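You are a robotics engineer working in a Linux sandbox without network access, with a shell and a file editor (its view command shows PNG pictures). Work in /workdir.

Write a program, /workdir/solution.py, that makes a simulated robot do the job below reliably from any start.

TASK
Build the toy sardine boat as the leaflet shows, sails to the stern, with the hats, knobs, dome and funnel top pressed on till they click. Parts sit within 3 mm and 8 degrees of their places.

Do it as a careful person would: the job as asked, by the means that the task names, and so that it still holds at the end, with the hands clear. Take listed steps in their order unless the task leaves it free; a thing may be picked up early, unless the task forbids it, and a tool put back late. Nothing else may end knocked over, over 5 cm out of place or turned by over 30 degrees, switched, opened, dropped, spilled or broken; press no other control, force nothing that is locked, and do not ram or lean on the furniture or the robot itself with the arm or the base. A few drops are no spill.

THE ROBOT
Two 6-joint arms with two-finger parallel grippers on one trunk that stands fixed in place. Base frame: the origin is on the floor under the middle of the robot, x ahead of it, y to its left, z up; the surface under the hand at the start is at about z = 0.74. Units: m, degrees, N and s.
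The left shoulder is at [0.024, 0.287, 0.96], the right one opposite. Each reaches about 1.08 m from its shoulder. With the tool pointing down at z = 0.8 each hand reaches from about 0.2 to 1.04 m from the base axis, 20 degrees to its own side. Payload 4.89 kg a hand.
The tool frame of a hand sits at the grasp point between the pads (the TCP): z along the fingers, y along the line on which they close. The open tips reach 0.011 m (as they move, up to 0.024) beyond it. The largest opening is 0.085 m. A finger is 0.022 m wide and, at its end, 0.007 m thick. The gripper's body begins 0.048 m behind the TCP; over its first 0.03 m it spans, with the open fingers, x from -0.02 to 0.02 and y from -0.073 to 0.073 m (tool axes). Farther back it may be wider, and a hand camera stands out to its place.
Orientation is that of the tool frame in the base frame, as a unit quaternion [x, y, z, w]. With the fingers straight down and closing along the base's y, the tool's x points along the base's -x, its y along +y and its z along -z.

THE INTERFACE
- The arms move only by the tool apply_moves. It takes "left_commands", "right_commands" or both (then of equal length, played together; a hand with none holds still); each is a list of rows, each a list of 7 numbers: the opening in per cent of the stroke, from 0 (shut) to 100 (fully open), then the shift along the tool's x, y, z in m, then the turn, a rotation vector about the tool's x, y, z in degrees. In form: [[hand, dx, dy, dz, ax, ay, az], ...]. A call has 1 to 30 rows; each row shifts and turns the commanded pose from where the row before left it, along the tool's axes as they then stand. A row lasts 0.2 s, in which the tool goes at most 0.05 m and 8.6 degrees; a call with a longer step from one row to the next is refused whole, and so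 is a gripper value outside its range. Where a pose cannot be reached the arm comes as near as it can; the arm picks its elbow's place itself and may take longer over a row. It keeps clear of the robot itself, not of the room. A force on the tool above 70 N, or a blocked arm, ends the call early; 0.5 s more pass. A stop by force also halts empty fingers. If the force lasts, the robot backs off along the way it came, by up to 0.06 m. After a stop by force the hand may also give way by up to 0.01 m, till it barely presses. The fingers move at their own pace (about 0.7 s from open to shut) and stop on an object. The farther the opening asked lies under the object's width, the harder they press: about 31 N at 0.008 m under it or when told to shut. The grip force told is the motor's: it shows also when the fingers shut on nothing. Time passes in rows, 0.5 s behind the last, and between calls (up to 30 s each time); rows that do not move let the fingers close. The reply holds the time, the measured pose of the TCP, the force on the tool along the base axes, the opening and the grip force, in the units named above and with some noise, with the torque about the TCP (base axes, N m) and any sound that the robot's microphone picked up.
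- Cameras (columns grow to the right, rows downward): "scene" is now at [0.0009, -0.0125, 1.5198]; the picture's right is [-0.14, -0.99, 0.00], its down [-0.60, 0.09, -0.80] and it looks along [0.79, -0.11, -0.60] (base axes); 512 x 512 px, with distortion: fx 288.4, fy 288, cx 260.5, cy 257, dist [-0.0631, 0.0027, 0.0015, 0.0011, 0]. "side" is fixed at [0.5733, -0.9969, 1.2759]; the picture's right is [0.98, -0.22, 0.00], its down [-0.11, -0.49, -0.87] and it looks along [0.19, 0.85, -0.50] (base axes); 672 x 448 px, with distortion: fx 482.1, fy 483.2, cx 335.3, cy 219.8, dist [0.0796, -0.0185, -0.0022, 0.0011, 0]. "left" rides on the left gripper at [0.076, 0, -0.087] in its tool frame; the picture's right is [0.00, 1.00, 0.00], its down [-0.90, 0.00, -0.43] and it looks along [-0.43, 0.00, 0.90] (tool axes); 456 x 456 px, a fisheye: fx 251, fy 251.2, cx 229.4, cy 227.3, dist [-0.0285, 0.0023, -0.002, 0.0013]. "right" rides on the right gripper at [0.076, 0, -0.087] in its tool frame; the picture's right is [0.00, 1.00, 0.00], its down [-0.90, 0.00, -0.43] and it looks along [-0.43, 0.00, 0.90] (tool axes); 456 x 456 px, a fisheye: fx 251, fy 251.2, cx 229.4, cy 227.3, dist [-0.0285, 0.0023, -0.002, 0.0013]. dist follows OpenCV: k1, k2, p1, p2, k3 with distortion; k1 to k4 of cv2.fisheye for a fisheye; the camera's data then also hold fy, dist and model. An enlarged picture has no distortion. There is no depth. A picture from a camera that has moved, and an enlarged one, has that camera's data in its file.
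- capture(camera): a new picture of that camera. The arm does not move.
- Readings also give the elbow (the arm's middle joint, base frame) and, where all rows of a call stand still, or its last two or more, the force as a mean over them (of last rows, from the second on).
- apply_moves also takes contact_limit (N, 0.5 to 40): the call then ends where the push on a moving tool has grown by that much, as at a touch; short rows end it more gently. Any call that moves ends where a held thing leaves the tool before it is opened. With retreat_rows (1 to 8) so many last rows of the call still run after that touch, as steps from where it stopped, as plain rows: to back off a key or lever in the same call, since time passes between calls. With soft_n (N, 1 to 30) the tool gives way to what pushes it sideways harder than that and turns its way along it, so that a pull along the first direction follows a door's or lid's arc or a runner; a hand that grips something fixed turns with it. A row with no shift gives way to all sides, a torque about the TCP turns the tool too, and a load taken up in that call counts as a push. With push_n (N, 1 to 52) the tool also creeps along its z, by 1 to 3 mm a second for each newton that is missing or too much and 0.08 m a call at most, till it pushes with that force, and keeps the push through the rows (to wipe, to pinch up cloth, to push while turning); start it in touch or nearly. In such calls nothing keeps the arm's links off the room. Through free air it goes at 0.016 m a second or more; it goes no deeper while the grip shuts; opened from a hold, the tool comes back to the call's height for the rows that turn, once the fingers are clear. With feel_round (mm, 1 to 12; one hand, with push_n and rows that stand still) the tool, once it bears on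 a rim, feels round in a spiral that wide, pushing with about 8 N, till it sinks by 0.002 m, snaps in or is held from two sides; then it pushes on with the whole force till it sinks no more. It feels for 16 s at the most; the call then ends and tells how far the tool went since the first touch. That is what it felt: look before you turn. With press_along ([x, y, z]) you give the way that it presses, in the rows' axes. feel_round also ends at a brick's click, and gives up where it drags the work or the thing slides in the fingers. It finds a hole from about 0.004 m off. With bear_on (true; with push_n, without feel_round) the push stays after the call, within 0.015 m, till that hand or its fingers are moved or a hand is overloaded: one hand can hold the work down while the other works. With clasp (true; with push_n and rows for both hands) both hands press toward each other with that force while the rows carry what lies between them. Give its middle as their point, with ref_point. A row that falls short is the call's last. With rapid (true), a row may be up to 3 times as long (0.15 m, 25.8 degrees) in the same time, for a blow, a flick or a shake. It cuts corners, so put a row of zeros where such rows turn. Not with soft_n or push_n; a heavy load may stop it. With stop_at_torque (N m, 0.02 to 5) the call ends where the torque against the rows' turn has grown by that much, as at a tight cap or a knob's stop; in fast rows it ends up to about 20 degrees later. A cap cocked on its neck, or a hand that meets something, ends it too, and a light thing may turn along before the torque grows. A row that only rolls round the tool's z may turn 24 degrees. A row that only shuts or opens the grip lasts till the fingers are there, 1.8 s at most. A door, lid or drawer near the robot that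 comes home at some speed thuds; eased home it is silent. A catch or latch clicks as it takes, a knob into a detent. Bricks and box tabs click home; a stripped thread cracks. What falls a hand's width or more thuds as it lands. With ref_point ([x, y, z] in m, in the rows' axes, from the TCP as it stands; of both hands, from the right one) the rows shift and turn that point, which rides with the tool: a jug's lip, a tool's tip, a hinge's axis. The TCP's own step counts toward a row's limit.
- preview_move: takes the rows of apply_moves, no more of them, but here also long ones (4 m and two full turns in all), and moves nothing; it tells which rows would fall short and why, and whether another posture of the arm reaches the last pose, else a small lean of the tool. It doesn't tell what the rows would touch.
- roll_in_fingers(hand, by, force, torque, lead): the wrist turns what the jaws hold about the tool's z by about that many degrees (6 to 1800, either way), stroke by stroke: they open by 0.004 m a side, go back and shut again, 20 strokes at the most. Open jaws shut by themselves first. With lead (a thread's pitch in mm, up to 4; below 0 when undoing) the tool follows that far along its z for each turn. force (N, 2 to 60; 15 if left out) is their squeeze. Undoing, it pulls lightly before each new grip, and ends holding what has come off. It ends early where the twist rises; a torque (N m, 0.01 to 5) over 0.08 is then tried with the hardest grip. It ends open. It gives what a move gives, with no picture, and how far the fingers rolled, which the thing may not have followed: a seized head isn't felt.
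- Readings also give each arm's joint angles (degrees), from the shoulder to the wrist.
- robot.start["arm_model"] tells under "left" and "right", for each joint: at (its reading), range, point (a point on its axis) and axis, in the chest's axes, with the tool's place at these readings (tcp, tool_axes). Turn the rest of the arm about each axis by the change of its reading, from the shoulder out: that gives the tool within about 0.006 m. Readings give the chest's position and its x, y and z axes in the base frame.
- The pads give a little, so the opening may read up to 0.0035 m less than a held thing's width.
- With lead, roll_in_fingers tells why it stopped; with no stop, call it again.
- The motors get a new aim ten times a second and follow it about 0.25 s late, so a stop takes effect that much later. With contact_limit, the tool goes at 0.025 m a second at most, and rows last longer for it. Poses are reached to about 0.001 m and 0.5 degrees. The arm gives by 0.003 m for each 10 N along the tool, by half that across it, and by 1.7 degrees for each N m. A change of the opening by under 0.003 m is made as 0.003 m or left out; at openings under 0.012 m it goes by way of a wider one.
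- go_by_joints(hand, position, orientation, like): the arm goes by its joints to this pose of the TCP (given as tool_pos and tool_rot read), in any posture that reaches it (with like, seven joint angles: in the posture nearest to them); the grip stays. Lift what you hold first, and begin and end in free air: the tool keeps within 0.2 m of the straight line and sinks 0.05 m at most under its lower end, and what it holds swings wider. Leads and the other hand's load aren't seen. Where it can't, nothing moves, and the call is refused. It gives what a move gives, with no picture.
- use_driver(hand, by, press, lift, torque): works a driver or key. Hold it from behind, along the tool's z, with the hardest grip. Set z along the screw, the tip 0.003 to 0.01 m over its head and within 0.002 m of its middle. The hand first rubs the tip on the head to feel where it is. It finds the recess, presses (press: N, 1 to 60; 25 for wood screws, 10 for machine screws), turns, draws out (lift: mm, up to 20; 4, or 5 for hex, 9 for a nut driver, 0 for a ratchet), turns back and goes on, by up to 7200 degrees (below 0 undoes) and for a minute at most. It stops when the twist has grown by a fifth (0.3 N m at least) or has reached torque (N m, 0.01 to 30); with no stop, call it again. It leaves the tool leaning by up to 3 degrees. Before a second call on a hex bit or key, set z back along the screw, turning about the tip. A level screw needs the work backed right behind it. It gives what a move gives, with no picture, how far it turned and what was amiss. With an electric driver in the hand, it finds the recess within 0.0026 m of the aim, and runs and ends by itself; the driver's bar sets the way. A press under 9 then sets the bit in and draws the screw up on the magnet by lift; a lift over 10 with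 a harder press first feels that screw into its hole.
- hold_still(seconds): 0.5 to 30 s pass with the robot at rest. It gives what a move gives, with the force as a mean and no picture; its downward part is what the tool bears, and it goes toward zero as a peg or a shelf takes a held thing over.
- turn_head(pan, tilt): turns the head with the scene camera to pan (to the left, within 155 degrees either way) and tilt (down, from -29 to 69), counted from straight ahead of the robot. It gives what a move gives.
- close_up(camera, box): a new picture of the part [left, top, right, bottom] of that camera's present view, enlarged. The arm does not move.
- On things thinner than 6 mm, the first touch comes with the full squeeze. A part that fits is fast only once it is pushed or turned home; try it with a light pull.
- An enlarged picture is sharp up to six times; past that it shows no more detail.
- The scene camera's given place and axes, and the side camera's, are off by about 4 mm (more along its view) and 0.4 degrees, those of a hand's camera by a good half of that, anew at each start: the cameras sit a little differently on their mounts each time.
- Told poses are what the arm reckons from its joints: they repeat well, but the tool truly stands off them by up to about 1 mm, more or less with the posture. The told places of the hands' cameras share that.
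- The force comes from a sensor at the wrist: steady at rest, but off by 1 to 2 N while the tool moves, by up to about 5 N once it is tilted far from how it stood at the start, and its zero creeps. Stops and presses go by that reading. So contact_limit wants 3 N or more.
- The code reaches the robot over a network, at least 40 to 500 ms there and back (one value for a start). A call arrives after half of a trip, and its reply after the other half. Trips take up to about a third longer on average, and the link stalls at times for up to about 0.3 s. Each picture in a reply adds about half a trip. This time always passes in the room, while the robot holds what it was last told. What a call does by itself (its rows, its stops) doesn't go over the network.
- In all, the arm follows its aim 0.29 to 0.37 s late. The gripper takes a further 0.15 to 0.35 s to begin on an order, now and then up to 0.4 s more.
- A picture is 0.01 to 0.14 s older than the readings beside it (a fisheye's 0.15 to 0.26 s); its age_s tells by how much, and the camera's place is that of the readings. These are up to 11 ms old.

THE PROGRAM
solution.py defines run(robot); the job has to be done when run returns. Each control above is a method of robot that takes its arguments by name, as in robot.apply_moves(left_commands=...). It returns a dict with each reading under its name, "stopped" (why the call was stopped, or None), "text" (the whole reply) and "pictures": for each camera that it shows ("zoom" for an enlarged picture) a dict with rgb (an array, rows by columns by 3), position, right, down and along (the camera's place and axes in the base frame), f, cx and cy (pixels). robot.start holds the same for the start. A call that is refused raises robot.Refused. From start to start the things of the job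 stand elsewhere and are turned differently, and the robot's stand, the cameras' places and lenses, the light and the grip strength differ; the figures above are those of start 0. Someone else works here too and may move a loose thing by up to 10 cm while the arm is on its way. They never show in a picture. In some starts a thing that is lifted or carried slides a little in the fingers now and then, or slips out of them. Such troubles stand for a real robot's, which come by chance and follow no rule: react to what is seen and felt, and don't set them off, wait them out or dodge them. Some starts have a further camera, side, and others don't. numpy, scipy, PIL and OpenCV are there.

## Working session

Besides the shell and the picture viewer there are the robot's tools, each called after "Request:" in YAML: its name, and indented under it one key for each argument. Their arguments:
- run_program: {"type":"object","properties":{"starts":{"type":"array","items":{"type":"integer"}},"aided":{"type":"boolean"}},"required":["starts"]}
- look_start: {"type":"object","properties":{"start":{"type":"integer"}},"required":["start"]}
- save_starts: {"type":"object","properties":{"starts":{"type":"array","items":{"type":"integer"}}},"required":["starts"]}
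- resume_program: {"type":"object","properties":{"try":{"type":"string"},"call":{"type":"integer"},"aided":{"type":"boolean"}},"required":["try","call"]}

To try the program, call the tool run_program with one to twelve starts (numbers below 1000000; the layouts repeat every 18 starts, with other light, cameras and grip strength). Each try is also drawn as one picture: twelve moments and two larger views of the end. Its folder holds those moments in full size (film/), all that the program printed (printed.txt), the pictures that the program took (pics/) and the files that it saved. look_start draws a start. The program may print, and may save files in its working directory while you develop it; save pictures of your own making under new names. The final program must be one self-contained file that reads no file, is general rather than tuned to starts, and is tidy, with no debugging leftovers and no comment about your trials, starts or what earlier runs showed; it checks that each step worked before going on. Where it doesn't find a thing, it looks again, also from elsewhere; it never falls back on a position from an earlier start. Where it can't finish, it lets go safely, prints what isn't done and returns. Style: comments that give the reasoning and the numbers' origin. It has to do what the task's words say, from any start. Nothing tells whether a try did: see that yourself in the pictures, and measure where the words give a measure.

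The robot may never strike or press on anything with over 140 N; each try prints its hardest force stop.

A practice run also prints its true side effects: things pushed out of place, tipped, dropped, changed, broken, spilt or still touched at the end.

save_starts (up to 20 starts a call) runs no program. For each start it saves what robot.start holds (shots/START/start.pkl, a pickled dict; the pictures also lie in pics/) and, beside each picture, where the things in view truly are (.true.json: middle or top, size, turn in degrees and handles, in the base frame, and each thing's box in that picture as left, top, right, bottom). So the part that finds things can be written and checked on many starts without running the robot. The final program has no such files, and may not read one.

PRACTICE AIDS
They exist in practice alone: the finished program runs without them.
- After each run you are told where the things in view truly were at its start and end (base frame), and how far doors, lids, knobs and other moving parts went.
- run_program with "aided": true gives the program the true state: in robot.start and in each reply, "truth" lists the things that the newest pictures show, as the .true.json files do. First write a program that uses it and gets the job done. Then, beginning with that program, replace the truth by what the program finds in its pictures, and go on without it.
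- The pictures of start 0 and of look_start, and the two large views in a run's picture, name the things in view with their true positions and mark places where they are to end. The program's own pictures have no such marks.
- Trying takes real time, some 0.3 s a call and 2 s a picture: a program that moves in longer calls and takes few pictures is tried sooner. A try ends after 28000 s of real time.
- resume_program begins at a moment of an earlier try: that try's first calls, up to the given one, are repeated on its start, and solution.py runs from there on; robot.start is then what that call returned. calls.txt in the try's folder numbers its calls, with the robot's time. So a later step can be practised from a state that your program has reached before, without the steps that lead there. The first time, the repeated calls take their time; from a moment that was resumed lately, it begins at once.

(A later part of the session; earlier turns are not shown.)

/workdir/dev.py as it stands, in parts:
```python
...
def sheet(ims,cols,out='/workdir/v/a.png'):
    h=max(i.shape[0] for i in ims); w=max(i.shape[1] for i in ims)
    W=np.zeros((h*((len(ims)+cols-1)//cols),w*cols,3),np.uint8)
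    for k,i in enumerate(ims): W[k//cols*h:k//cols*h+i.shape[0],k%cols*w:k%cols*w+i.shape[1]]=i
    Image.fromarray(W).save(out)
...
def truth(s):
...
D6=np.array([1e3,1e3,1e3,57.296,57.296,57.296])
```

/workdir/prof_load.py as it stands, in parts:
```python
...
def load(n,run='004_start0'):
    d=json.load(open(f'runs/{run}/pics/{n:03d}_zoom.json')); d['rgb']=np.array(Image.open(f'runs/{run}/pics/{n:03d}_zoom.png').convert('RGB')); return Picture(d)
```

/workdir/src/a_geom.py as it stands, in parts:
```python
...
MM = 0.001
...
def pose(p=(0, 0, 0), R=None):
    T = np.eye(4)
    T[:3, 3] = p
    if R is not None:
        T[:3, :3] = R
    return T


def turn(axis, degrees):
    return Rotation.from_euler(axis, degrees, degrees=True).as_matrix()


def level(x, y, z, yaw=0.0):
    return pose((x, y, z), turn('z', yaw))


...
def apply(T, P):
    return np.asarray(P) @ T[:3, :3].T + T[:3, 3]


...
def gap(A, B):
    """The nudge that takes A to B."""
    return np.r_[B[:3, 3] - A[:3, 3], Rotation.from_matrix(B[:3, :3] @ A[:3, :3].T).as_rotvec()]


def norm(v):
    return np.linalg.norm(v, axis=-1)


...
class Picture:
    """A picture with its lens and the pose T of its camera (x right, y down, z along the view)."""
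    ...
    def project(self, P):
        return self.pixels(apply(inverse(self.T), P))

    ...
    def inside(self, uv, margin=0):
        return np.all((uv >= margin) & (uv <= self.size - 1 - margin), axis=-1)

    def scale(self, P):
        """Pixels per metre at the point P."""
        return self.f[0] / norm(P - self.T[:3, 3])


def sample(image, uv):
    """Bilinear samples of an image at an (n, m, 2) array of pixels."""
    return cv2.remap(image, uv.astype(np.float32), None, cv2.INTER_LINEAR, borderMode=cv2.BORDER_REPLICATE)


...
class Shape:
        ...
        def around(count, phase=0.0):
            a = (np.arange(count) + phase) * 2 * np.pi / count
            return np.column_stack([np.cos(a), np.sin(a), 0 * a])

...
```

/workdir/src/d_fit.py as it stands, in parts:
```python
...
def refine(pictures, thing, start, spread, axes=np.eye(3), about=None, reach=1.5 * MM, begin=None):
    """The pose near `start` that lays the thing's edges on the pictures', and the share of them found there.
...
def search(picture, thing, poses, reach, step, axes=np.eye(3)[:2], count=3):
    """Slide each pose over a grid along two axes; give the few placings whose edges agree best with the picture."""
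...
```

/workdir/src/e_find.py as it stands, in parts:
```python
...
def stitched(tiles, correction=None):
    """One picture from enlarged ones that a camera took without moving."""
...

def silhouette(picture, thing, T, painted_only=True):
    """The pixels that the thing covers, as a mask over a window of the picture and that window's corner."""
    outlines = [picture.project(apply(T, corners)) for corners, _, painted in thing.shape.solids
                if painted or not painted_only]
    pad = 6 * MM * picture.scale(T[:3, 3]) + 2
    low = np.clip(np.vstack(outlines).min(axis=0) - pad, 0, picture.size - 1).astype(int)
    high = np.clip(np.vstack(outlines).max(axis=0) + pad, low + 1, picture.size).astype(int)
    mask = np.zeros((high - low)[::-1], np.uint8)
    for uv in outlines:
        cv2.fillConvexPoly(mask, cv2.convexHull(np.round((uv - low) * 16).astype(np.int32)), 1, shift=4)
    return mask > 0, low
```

View /workdir/v/a.png

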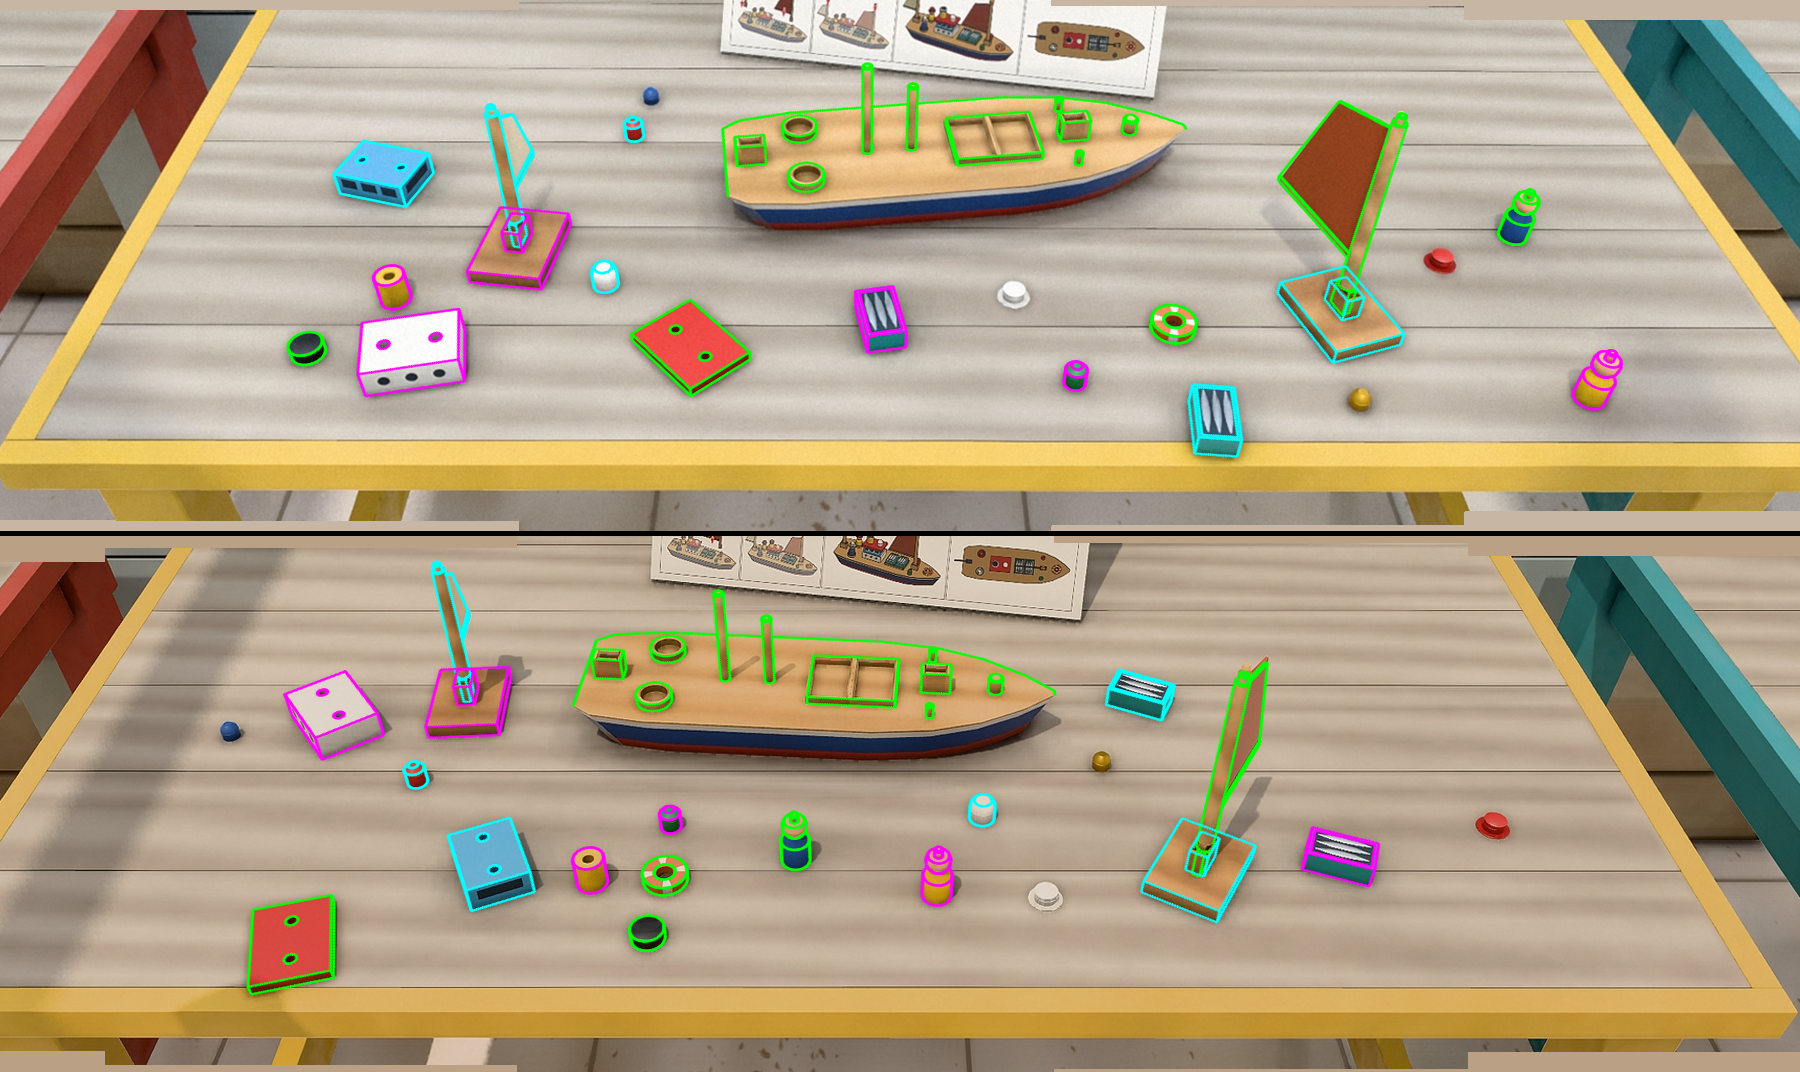

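```bash
cd /workdir; cat >> src/e_find.py <<'E'


# Hue, chroma and lightness ranges in Lab, once the picture is balanced so that the table top is grey with L = 73.
PAINTS = {'white': ((-175, -60), (2.5, 18), (70, 101)), 'black': ((-180, 180), (0, 15), (0, 36)),
          'sky': ((-128, -92), (20, 60), (45, 92)), 'blue': ((-90, -60), (24, 80), (10, 62)),
          'teal': ((165, 235), (14, 50), (20, 80)), 'green': ((130, 165), (20, 80), (15, 80)),
          'red': ((12, 43), (33, 110), (15, 70)), 'orange': ((44, 72), (35, 100), (35, 85)),
          'yellow': ((82, 104), (39, 110), (30, 100)), 'gold': ((78, 104), (30, 90), (25, 90)),
          'wood': ((62, 92), (15, 40), (35, 90))}


class Scan:
    """A picture of the table, searched for things that stand on it."""

    def __init__(self, picture, low, high):
        self.picture = picture
        self.grid = np.stack(np.meshgrid(*[np.arange(a, b, 2 * MM) for a, b in zip(low, high)]), axis=-1)
        bare = sample(picture.rgb, self.pixels(TABLE))[picture.inside(self.pixels(TABLE))]
        balanced = cv2.GaussianBlur(picture.rgb * 0.7 / np.median(bare, axis=0), (0, 0), 1)
        L, a, b = cv2.split(cv2.cvtColor(np.clip(balanced, 0, 1).astype(np.float32), cv2.COLOR_RGB2Lab))
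        self.hue, self.chroma, self.lightness = np.degrees(np.arctan2(b, a)), np.hypot(a, b), L
        self.masks = {}

    def pixels(self, z):
        return self.picture.project(np.dstack([self.grid, np.full(self.grid.shape[:2], z)]))

    def painted(self, paint):
        if paint not in self.masks:
            hue, chroma, lightness = PAINTS[paint]
            self.masks[paint] = np.float32(((self.hue - hue[0]) % 360 <= hue[1] - hue[0])
                                           & (self.chroma >= chroma[0]) & (self.chroma <= chroma[1])
                                           & (self.lightness >= lightness[0]) & (self.lightness <= lightness[1]))
        return self.masks[paint]

    def seeds(self, thing, z, count):
        """The places at height z with the most of the thing's paint on them and the least around."""
        free = self.painted(thing.paint).copy()
        for other, T in self.picture.screens:
            if other is not thing:
                mask, (u, v) = silhouette(self.picture, other, T, painted_only=False)
                free[v:v + mask.shape[0], u:u + mask.shape[1]][ndimage.binary_dilation(mask, iterations=3)] = 0
        uv = self.pixels(z)
        plan = sample(free, uv) * self.picture.inside(uv)
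        cells = np.ptp(thing.shape.corners()[:, :2], axis=0).min() / (2 * MM)
        merit = ndimage.gaussian_filter(plan, cells / 4) - ndimage.gaussian_filter(plan, cells)
        peaks = np.flatnonzero((merit == ndimage.maximum_filter(merit, int(cells))) & (merit > 0.08))
        return self.grid.reshape(-1, 2)[peaks[np.argsort(-merit.flat[peaks])][:count]]

    def likeness(self, thing, T):
        """How well the thing's paint fills its outline at T without spilling over it (0 to 1)."""
        inner, (u, v) = silhouette(self.picture, thing, T)
        outside = ndimage.distance_transform_edt(~silhouette(self.picture, thing, T, painted_only=False)[0])
        paint = self.painted(thing.paint)[v:v + inner.shape[0], u:u + inner.shape[1]]
        if outside.shape != inner.shape or not inner.any():
            return 0.0
        ring = paint[(outside > 2) & (outside < 2 + 4 * MM * self.picture.scale(T[:3, 3]))]
        return min(1.0, paint[inner].mean() / 0.4) * (1 - ring.sum() / max(1, len(ring)))

    def candidates(self, thing, count=4):
        """Poses at which the thing may stand, each with a score from 0 to 1."""
        corners = np.vstack([corners for corners, _, painted in thing.shape.solids if painted])
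        floor = TABLE - corners[:, 2].min()
        size = np.ptp(corners[:, :2], axis=0).max()
        # A step of the turn moves the thing's ends by about as much as a step of the search.
        step = max(1.5 * MM, size / 50)
        yaws = np.arange(0, thing.period, np.degrees(4 * step / size)) if thing.period else [0]
        found = []
        for x, y in self.seeds(thing, floor + np.median(corners[:, 2]), count):
            for T in search(self.picture, thing, [level(x, y, floor, yaw) for yaw in yaws], 8 * step, step, count=2):
                T, support = refine([self.picture], thing, T, (5, 5, 0.01, 0.01, 0.01, 5), reach=1.5 * step)
                found.append((support * self.likeness(thing, T), T))
        return sorted(found, key=lambda item: -item[0])
E
python3 - <<'E'
import re
p='/workdir/src/e_find.py'; s=open(p).read()
old=s[s.index('def silhouette'):s.index('# Hue, chroma')]
new='''def silhouette(picture, thing, T):
    """A window of the picture round the thing, and the pixels in it that its paint and all of it cover."""
    outlines = [(picture.project(apply(T, corners)), painted) for corners, _, painted in thing.shape.solids]
    pixels, pad = np.vstack([uv for uv, _ in outlines]), 6 * MM * picture.scale(T[:3, 3]) + 2
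    low = np.clip(pixels.min(axis=0) - pad, 0, picture.size - 1).astype(int)
    high = np.clip(pixels.max(axis=0) + pad, low + 1, picture.size).astype(int)
    mask = np.zeros((high - low)[::-1], np.uint8)
    for uv, painted in outlines:
        cv2.fillConvexPoly(mask, cv2.convexHull(np.round((uv - low) * 16).astype(np.int32)), 1 + painted, shift=4)
    return np.s_[low[1]:high[1], low[0]:high[0]], mask == 2, mask > 0


'''
s=s.replace(old,new)
s=s.replace('''                mask, (u, v) = silhouette(self.picture, other, T, painted_only=False)
                free[v:v + mask.shape[0], u:u + mask.shape[1]][ndimage.binary_dilation(mask, iterations=3)] = 0
''','''                window, _, covered = silhouette(self.picture, other, T)
                free[window][ndimage.binary_dilation(covered, iterations=3)] = 0
''')
old=s[s.index("        inner, (u, v) = sil"):s.index("    def candidates")]
new='''        window, inner, covered = silhouette(self.picture, thing, T)
        paint, outside = self.painted(thing.paint)[window], ndimage.distance_transform_edt(~covered)
        ring = (outside > 2) & (outside < 2 + 4 * MM * self.picture.scale(T[:3, 3]))
        fill, spill = (paint[mask].sum() / max(1, mask.sum()) for mask in (inner, ring))
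        return min(1.0, fill / 0.4) * (1 - spill)  # less than half of a block or of the buoy is painted

'''
s=s.replace(old,new); open(p,'w').write(s)
E
cat > t2.py <<'E'
exec(open('dev.py').read())
import collections
S=collections.defaultdict(list); ims=[]
for s in range(180,189):
    L=pickle.load(open(f'runs/014_start{s}/log.pkl','rb'))
    pic=stitched([l['pic'] for l in L if l['name']=='tile'])
    hull,parts=truth(s); t0=time.time()
    sc=Scan(pic,(0.6,-0.75),(1.1,0.85)); c=sc.candidates(hull,1); print(s,'hull',[(round(a,2),(gap(hull.T,T)*D6)[[0,1,5]].round().tolist()) for a,T in c],time.time()-t0)
    hull.T=c[0][1]; pic.screens=[(hull,hull.T)]
    sc=Scan(pic,(0.6,hull.T[1,3]-.62),(1.1,hull.T[1,3]+.62))
    c=sc.candidates(parts[15].holder); print('  holder',[(round(float(a),2),T[:2,3].round(2).tolist()) for a,T in c[::2]],parts[15].holder.T[:2,3],parts[16].holder.T[:2,3])
    for p in parts:
        if p.holder: continue
        c=sc.candidates(p)
        ref=[q.T for q in parts if q.shape is p.shape and q.paint==p.paint and q.T is not None] or [c[0][1]]
        ok=[a for a,T in c if min(norm(T[:2,3]-R[:2,3]) for R in ref)<0.018]; bad=[a for a,T in c if min(norm(T[:2,3]-R[:2,3]) for R in ref)>=0.018]
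        S[p.name].append((max(ok,default=0),max(bad,default=0)))
    print('  ',time.time()-t0)
for k,v in S.items(): print(f'{k:20s}',np.array(v)[:,0],np.array(v)[:,1])
E
time python3 t2.py
```

```text
180 hull [(np.float64(0.68), [9.0, -4.0, 0.0]), (np.float64(0.68), [9.0, -4.0, 0.0])] 1.0122907161712646
  holder [(0.54, [0.82, -0.41]), (0.49, [0.87, 0.17]), (0.14, [1.05, -0.53]), (0.11, [0.91, -0.47])] [0.87 0.17] [ 0.82 -0.41]
   5.682623863220215
181 hull [(np.float64(0.25), [-11.0, 135.0, -179.0]), (np.float64(0.2), [-1.0, 136.0, 176.0])] 0.8656570911407471
  holder [(0.85, [0.84, 0.28]), (0.52, [0.76, -0.38]), (0.13, [0.97, -0.22]), (0.07, [0.97, -0.49])] [0.83 0.27] [ 0.76 -0.38]
   6.048915863037109
182 hull [(np.float64(0.8), [3.0, -6.0, 0.0]), (np.float64(0.32), [-6.0, -8.0, 4.0])] 0.9641025066375732
  holder [(0.85, [0.82, -0.11]), (0.57, [0.84, 0.49]), (0.08, [1.03, -0.14]), (0.04, [1.04, -0.01])] [0.84 0.49] [ 0.81 -0.1 ]
   6.113942384719849
183 hull [(np.float64(0.87), [-8.0, 5.0, 0.0]), (np.float64(0.18), [3.0, 129.0, 177.0])] 0.9436781406402588
  holder [(0.86, [0.82, -0.31]), (0.55, [0.79, 0.35]), (0.26, [1.09, -0.15]), (0.1, [1.06, -0.41])] [0.8  0.34] [ 0.83 -0.31]
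   5.307631254196167
184 hull [(np.float64(0.21), [25.0, 130.0, -174.0]), (np.float64(0.18), [22.0, 114.0, 10.0])] 0.8881516456604004
  holder [(0.8, [0.95, -0.4]), (0.58, [0.85, 0.28]), (0.16, [0.91, -0.19]), (0.11, [0.9, -0.17])] [0.85 0.28] [ 0.95 -0.4 ]
   6.346925258636475
185 hull [(np.float64(0.85), [-1.0, -6.0, -0.0]), (np.float64(0.14), [-46.0, -148.0, 154.0])] 0.8756709098815918
  holder [(0.82, [0.95, 0.34]), (0.56, [0.74, -0.26]), (0.12, [1.04, 0.39]), (0.09, [1.05, 0.37])] [0.95 0.35] [ 0.74 -0.25]
   5.488964796066284
186 hull [(np.float64(0.84), [-0.0, -0.0, 0.0]), (np.float64(0.13), [22.0, -9.0, -18.0])] 0.8892929553985596
  holder [(0.84, [0.89, -0.37]), (0.43, [0.82, 0.36]), (0.29, [1.1, -0.16]), (0.09, [1.11, -0.46])] [0.83 0.36] [ 0.89 -0.37]
   5.451012849807739
187 hull [(np.float64(0.65), [-9.0, 8.0, -0.0]), (np.float64(0.65), [-9.0, 8.0, -0.0])] 0.8751051425933838
  holder [(0.75, [0.96, -0.14]), (0.7, [0.85, 0.41]), (0.1, [0.94, 0.46]), (0.08, [0.99, 0.5])] [0.85 0.41] [ 0.97 -0.15]
   5.16973352432251
188 hull [(np.float64(0.25), [19.0, 117.0, 177.0]), (np.float64(0.24), [-0.0, 21.0, 1.0])] 0.8568966388702393
  holder [(0.48, [0.88, -0.17]), (0.35, [0.82, 0.45]), (0.11, [0.93, -0.0]), (0.09, [1.07, -0.21])] [0.83 0.46] [ 0.89 -0.17]
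   5.975401878356934
cabin                [0.   0.   0.   0.73 0.   0.   0.91 0.77 0.  ] [0.24 0.27 0.38 0.46 0.29 0.31 0.23 0.48 0.21]
wheelhouse           [0.87 0.93 0.47 0.84 1.   1.   0.96 0.96 0.97] [0.04 0.   0.   0.   0.07 0.06 0.   0.   0.06]
roof                 [1.   0.92 0.83 0.85 0.97 0.83 0.85 1.   0.82] [0.07 0.29 0.06 0.06 0.3  0.04 0.08 0.03 0.28]
funnel               [0.95 0.84 0.92 0.94 0.94 0.95 0.98 0.96 0.92] [0.55 0.34 0.39 0.4  0.34 0.44 0.51 0.36 0.33]
radar dome           [0.   0.   0.7  0.76 0.   0.   0.   0.   0.  ] [0.28 0.22 0.23 0.31 0.24 0.23 0.18 0.28 0.36]
funnel top           [0.99 0.98 0.98 0.97 0.   0.94 0.97 0.96 0.98] [0.39 0.29 0.37 0.46 0.55 0.14 0.43 0.48 0.28]
aft sardine block    [0.98 0.76 0.89 0.97 0.52 0.89 0.6  0.85 0.71] [0.06 0.   0.33 0.33 0.19 0.   0.35 0.   0.07]
fore sardine block   [0.98 0.76 0.89 0.97 0.52 0.89 0.6  0.85 0.71] [0.06 0.   0.33 0.33 0.19 0.   0.35 0.   0.07]
lifebuoy             [0.83 0.78 0.7  0.8  0.84 0.61 0.82 0.25 0.82] [0.   0.14 0.   0.   0.09 0.   0.14 0.   0.  ]
green lamp           [0.96 0.92 0.95 0.95 0.94 0.95 0.94 0.95 0.93] [0.   0.03 0.   0.39 0.   0.   0.   0.   0.01]
red lamp             [0.92 0.95 0.9  0.92 0.93 0.93 0.95 0.91 0.96] [0.53 0.55 0.57 0.54 0.59 0.53 0.59 0.58 0.47]
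skipper              [0.82 0.75 0.86 0.83 0.74 0.81 0.78 0.78 0.81] [0.17 0.18 0.15 0.21 0.18 0.17 0.15 0.21 0.2 ]
deckhand             [0.84 0.74 0.82 0.84 0.73 0.79 0.8  0.77 0.73] [0.35 0.35 0.33 0.35 0.28 0.35 0.32 0.34 0.28]
white hat            [0.21 0.15 0.42 0.28 0.15 0.13 0.07 0.15 0.21] [0.17 0.14 0.13 0.14 0.09 0.12 0.05 0.13 0.17]
red hat              [0.88 0.84 0.86 0.84 0.89 0.89 0.88 0.85 0.87] [0.43 0.42 0.38 0.39 0.39 0.39 0.46 0.39 0.38]
blue knob            [0.8  0.78 0.85 0.78 0.83 0.84 0.85 0.83 0.81] [0.15 0.24 0.18 0.16 0.23 0.21 0.21 0.23 0.3 ]
gold knob            [0.91 0.76 0.81 0.89 0.84 0.9  0.89 0.85 0.84] [0.27 0.24 0.23 0.19 0.19 0.23 0.2  0.24 0.4 ]
real	0m53.725s
user	0m54.465s
sys	0m0.564s
```

```bash
cd /workdir; cat > t3.py <<'E'
exec(open('dev.py').read())
ims=[]
for s in (180,184,185,188):
    L=pickle.load(open(f'runs/014_start{s}/log.pkl','rb'))
    pic=stitched([l['pic'] for l in L if l['name']=='tile'])
    hull,parts=truth(s)
    sc=Scan(pic,(0.6,hull.T[1,3]-.62),(1.1,hull.T[1,3]+.62))
    im=pic.rgb.copy(); im[sc.painted('white')>0]=(255,0,255); im[sc.painted('black')>0]=(0,255,0)
    ims+=[cv2.resize(i[:,300:2100],None,fx=.5,fy=.5,interpolation=cv2.INTER_AREA) for i in (pic.rgb,im)]
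sheet(ims,2)
E
time python3 t3.py
```

```text
real	0m2.045s
user	0m2.400s
sys	0m0.217s
```

View /workdir/v/a.png

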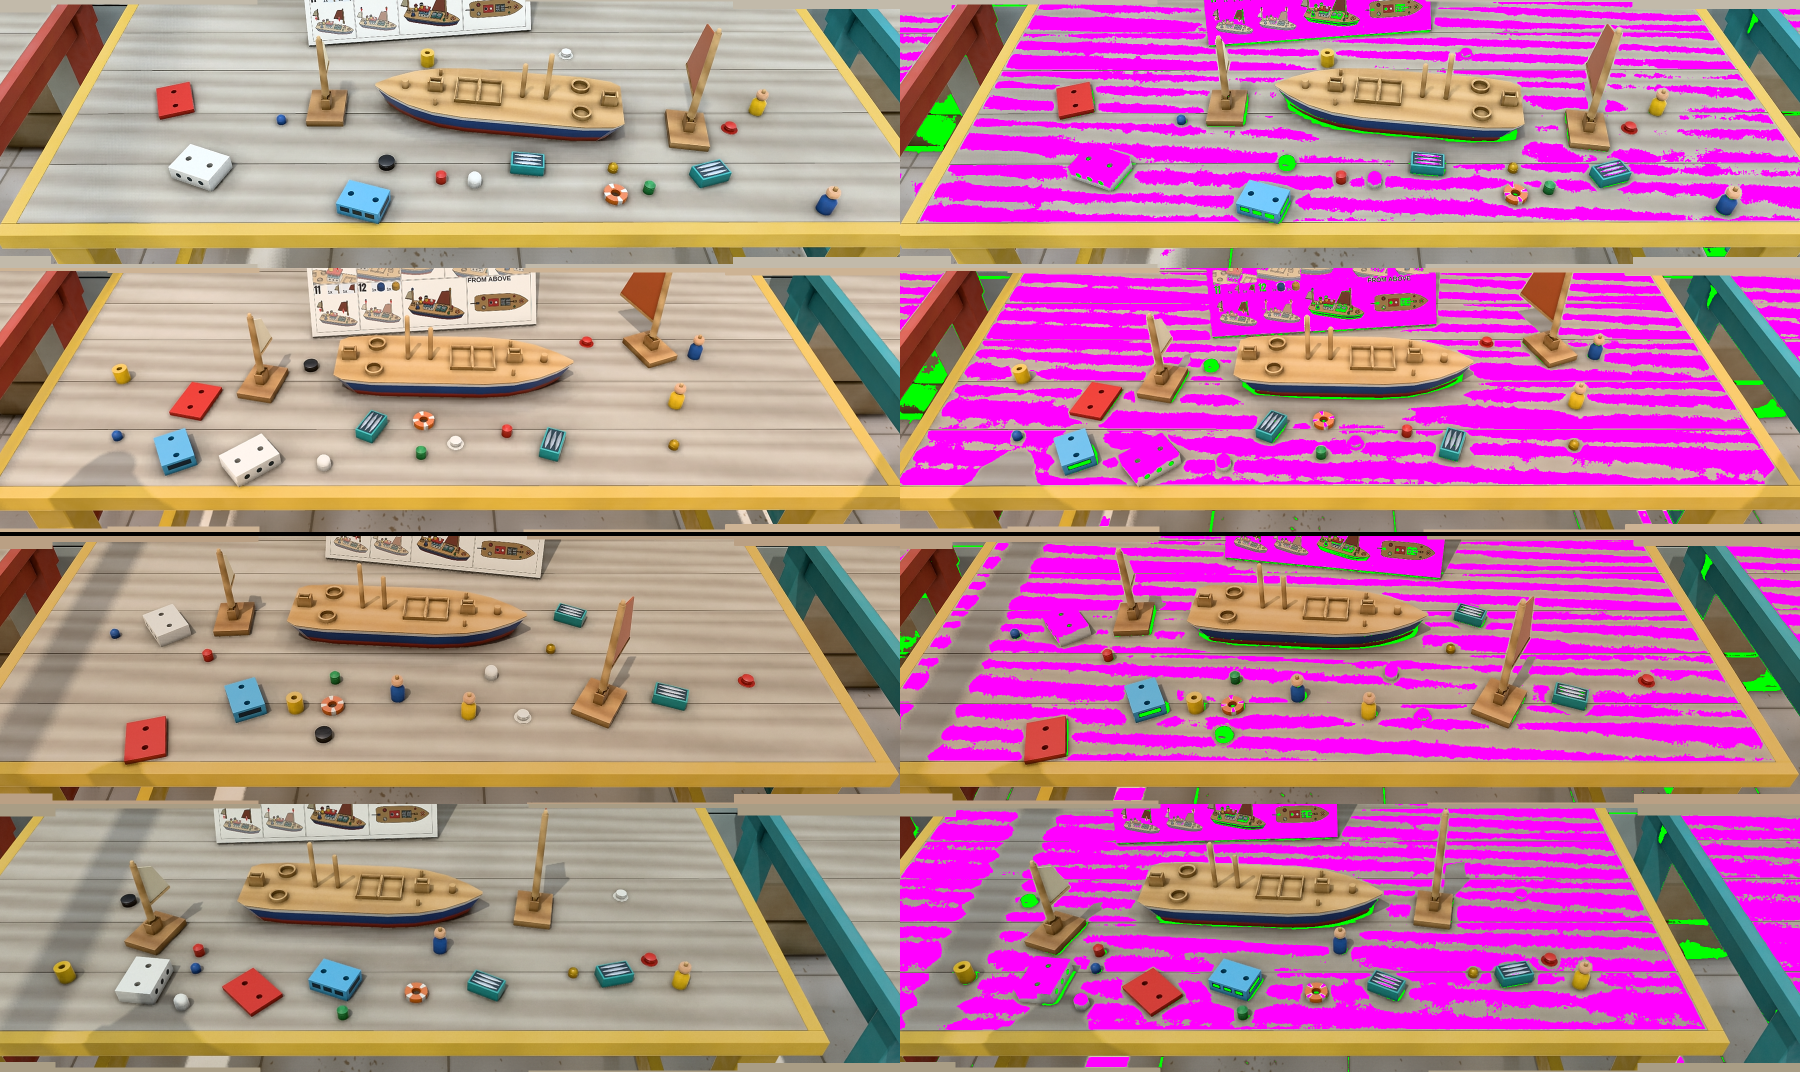

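```bash
cd /workdir; cat > t3.py <<'E'
exec(open('dev.py').read())
ims=[]
for s in (180,183,185,187,188):
    L=pickle.load(open(f'runs/014_start{s}/log.pkl','rb'))
    pic=stitched([l['pic'] for l in L if l['name']=='tile'])
    B=cv2.GaussianBlur(pic.rgb[...,2].astype(np.float32),(0,0),1)
    small=cv2.resize(B,None,fx=1/8,fy=1/8,interpolation=cv2.INTER_AREA)
    bg=cv2.resize(ndimage.percentile_filter(small,70,size=19),B.shape[::-1])
    r=B/bg
    im=pic.rgb.copy(); im[r>1.07]=(0,255,0); im[r>1.10]=(255,0,255); im[r>1.15]=(255,0,0)
    ims+=[cv2.resize(i[:,300:2100],None,fx=.5,fy=.5,interpolation=cv2.INTER_AREA) for i in (im,)]
sheet(ims,2)
E
time python3 t3.py
```

```text
real	0m1.864s
user	0m2.374s
sys	0m0.137s
```

View /workdir/v/a.png

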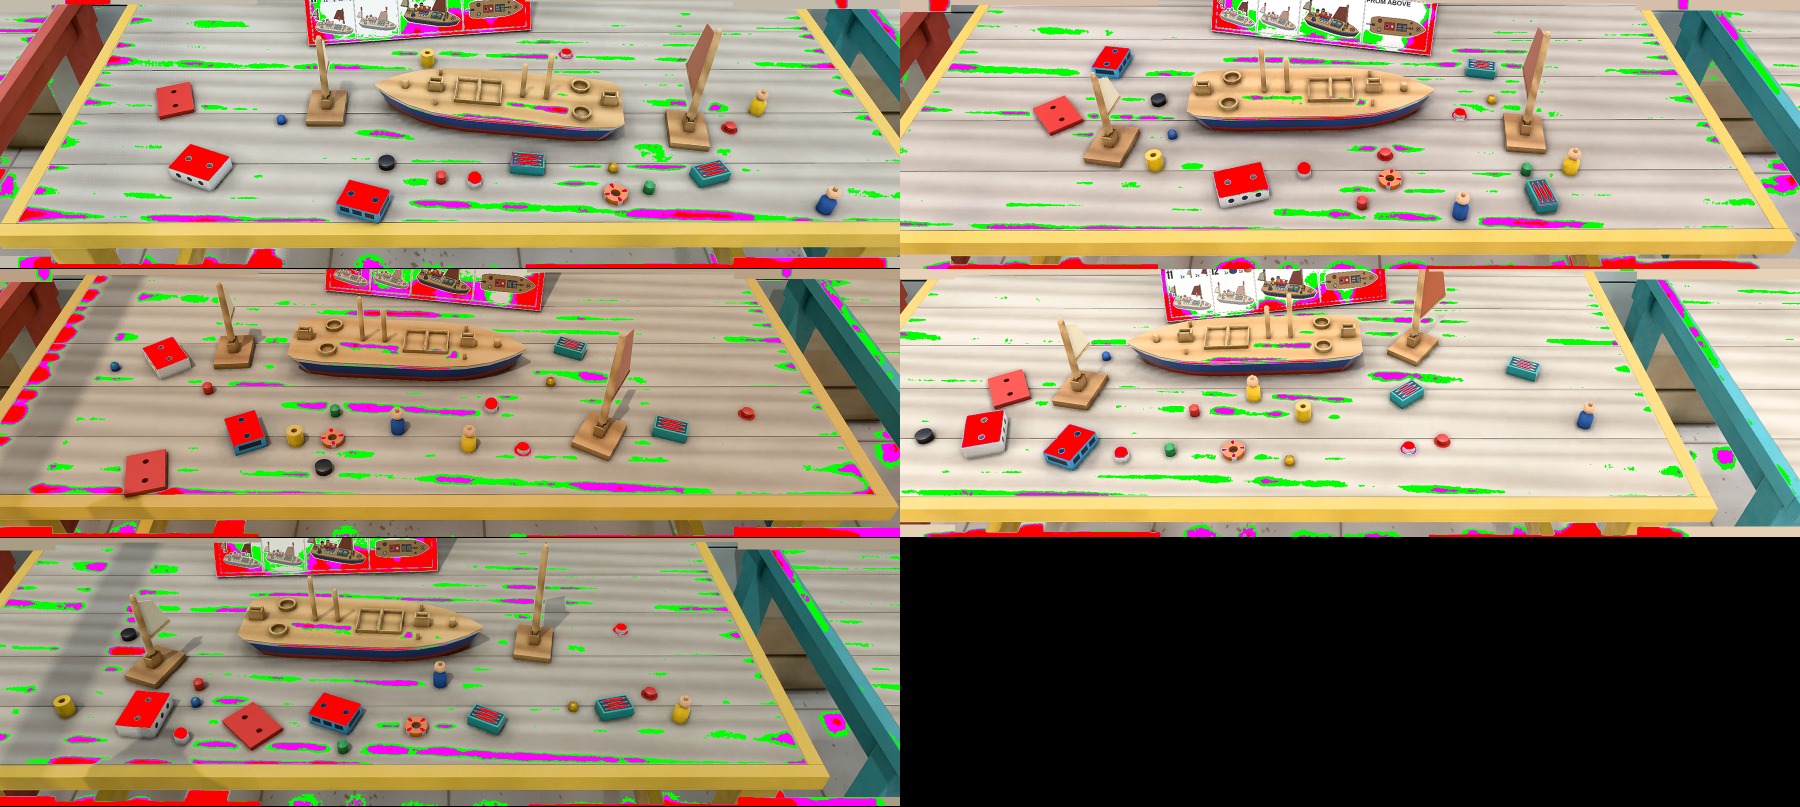

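```bash
cd /workdir; cat > t3.py <<'E'
exec(open('dev.py').read())
from scipy.optimize import least_squares
ims=[]
for s in range(180,189):
    L=pickle.load(open(f'runs/014_start{s}/log.pkl','rb'))
    pic=Picture([l['pic'] for l in L if l['name']=='back'][0])
    hull,parts=truth(s)
    ims.append(pic.rgb)
    if s==182:
        g=cv2.cvtColor(pic.rgb,cv2.COLOR_RGB2GRAY)
sheet([cv2.resize(i[40:340],None,fx=1.5,fy=1.5) for i in (ims[2],ims[5])],2)
E
time python3 t3.py
```

```text
real	0m0.795s
user	0m0.926s
sys	0m0.068s
```

View /workdir/v/a.png

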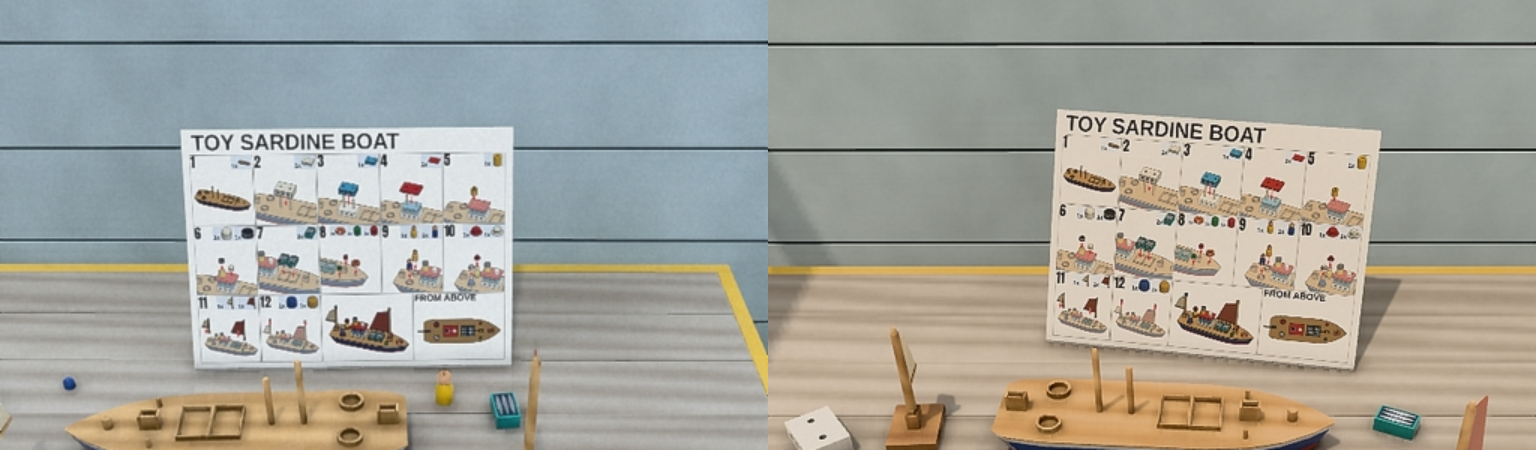

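```bash
cd /workdir; cat > t3.py <<'E'
exec(open('dev.py').read())
from scipy.optimize import least_squares
for s,uv in ((182,[(195,368),(512,366),(181,129),(513,127)]),(185,[(278,340),(587,369),(290,109),(613,130)])):
    L=pickle.load(open(f'runs/014_start{s}/log.pkl','rb'))
    pic=Picture([l['pic'] for l in L if l['name']=='back'][0]); uv=np.array(uv)/1.5+(0,40)
    def f(p):
        x,y,yaw,w,h,lean=p; T=level(x,y,TABLE,yaw)@pose(R=turn('y',lean))
        return (pic.project(apply(T,[(0,w/2,0),(0,-w/2,0),(0,w/2,h),(0,-w/2,h)]))-uv).ravel()
    r=least_squares(f,[1.1,0,0,.4,.3,20]); print(r.x.round(3).tolist(),np.abs(r.fun).max(),truth(s)[0].T[:2,3])
E
time python3 t3.py
```

```text
[1.081, 0.1, 0.975, 0.421, 0.303, 30.105] 0.414531455287829 [0.91 0.23]
[1.112, -0.001, -9.195, 0.422, 0.302, 31.122] 0.3057443439775511 [0.93 0.04]
real	0m0.426s
user	0m0.572s
sys	0m0.048s
```

```bash
cd /workdir; cat feas.py | cut -c1-240; cat padfit.py | cut -c1-200 | head -60; grep "boat hull" summ.txt | cut -c1-70
```

```text
from dev import *
q=np.array([10,20,70,100,80,30.]); T,_=posture('right',q); print(joints('right',T))
t=time.time()
P=(0,15,25,35,45,55,-15,-30,-45)
for s in range(18):
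    hull,parts=truth(s); out=[]
    for p in parts:
        others=[hull]+[o for o in parts if o.T is not None and o is not p]+[o.holder for o in parts if o.holder]
        seat=p.host.T@p.seat; pick=Relief(others+[p]) if p.T is not None else None; T0=p.T; p.T=seat; put=Relief(others+[p]); best=None; pl=set(); pk=set()
        for side in ('left','right'):
          for pitch in P:
            for h,w,low in p.grips:
              for off in ((0,) if h is None or p.holder else (0,-12)):
                def room(R,T,lift,gap):
                    b=0
                    for hh in ([h+k for k in range(0,360,p.period)] if h is not None else range(0,360,15)):
                        A=T@grip_pose(hh,pitch,w,low,off)
                        if joints(side,shifted(A,(0,0,lift))) is not None: b=max(b,R.room(side,A,min(85,w+gap)))
                    return b
                b=room(put,seat,p.depth+.008,5); a=room(pick,T0,.03,8) if pick else 16
                if b: pl.add((side,b))
                if a: pk.add(side)
                c=(min(a,b,4),-abs(pitch),side[0],pitch)
                if c[0] and (best is None or c>best): best=c
        out.append(p.name.split()[0][:4]+':'+(f'{best[2]}{best[3]}'+('!' if best[0]<4 else '') if best else ('RELAY' if pl and pk else 'NOPLACE' if not pl else 'NOPICK')))
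    print(s,hull.T[:2,3],round(yaw_of(hull.T)),' '.join(out),flush=True)
print(time.time()-t)
from gba import *
import pickle
MOUNT = pose((0.0758, 0, -0.0869), turn('y', -25.48) @ turn('z', 90))
def tip(g): return -33+np.sqrt(57.5**2-(g/2-5.6)**2)
def pads(G,g):
    g0=g; s=Shape(0.8); t=tip(g)+G['t']; N=unit(np.array([1.,0,-1]))
    for k in (-1,1):
        y=lambda d,z: k*(g/2+d+G['lean']*z/37)
        def ln(x0,d0,z0,x1,d1,z1): s.line((x0,y(d0,z0),t+z0),(x1,y(d1,z1),t+z1),N,N)
        ln(G['xa'],G['a'],-34,G['xa'],G['a'],-5); ln(G['xa'],G['b'],-34,G['xa'],G['b'],-5)
        ln(G['xa'],2,G['L'],G['xa'],6.5,G['L']); ln(G['xc'],2,G['zc'],G['xc'],6.5,G['zc'])
        if g>15:
            ln(G['xf'],G['f'],-34,G['xf'],G['f'],-5); ln(-6,G['f'],0,6,G['f'],0)
    return s
G=dict(t=0,lean=0,xa=11,a=1.2,b=7.5,L=-35.5,xc=10.5,zc=-1.5,xf=-11,f=0)
if __name__=='__main__':
    L=pickle.load(open('runs/011_start17/log.pkl','rb'))
    sig={k:1. for k in G}; SD=list(G); sig['xc']=.05
    X=addsix(G,sig,'X',[.05,.05,.05,.02,.02,.02],(0.53,0.15,0.68,0.15,-0.12,-0.04)); views=[]
    for i in (0,1,2,6,7,8,9,10,11,12):
        l=L[i]; j=max(i,2); G[f'g{j}']=0; sig[f'g{j}']=.3;G[f'y{j}']=0; sig[f'y{j}']=.1; G[f'z{j}']=0; sig[f'z{j}']=.1
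        views.append((Picture(l['pic']),lambda G,l=l,j=j: pads(G,l['open']*1000+G[f'g{j}']),lambda G,j=j: inverse(MOUNT@six(G,'X'))@pose((0,G[f'y{j}']*MM,G[f'z{j}']*MM)),SD+[f'g{j}'],X+[f'y{j}',f'z{j}
    G,sd=gba(G,sig,views,(10,8,6,4,3,2,2))
    print({k:round(float(v),2) for k,v in G.items()})
    ims=[]
    for pic,b,cam,_,_ in views:
        ims.append(overlay(pic,[(b(G),pic.T@cam(G))],1))
    sheet([ims[i] for i in (0,1,2,5,7,9)],3,'v/a.png')
    boat hull [0.863, -0.107, 0.805] [0.4, 0.124, 0.13] 82.0 0 [0.74, 
    boat hull [0.925, -0.091, 0.805] [0.4, 0.124, 0.13] -83.0 0 [0.74,
    boat hull [0.905, 0.232, 0.805] [0.4, 0.124, 0.13] 92.0 0 [0.74, 0
    boat hull [0.888, 0.025, 0.805] [0.4, 0.124, 0.13] -89.0 0 [0.74, 
    boat hull [0.872, -0.046, 0.805] [0.4, 0.124, 0.13] -92.0 0 [0.74,
    boat hull [0.93, 0.043, 0.805] [0.4, 0.124, 0.13] -94.0 0 [0.74, 0
    boat hull [0.893, 0.074, 0.805] [0.4, 0.124, 0.13] -91.0 0 [0.74, 
    boat hull [0.947, 0.143, 0.805] [0.4, 0.124, 0.13] 93.0 0 [0.74, 0
    boat hull [0.902, 0.122, 0.805] [0.4, 0.124, 0.13] -94.0 0 [0.74, 
    boat hull [0.914, 0.073, 0.805] [0.4, 0.124, 0.13] -73.0 0 [0.74, 
    boat hull [0.942, -0.003, 0.805] [0.4, 0.124, 0.13] -90.0 0 [0.74,
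    boat hull [0.918, 0.137, 0.805] [0.4, 0.124, 0.13] 78.0 0 [0.74, 0
    boat hull [0.979, -0.015, 0.805] [0.4, 0.124, 0.13] -93.0 0 [0.74,
    boat hull [0.875, 0.076, 0.805] [0.4, 0.124, 0.13] -88.0 0 [0.74, 
    boat hull [0.875, -0.05, 0.805] [0.4, 0.124, 0.13] -84.0 0 [0.74, 
    boat hull [0.896, 0.026, 0.805] [0.4, 0.124, 0.13] -81.0 0 [0.74, 
    boat hull [0.883, 0.048, 0.805] [0.4, 0.124, 0.13] -91.0 0 [0.74, 
    boat hull [0.852, 0.052, 0.805] [0.4, 0.124, 0.13] 83.0 0 [0.74, 0
```

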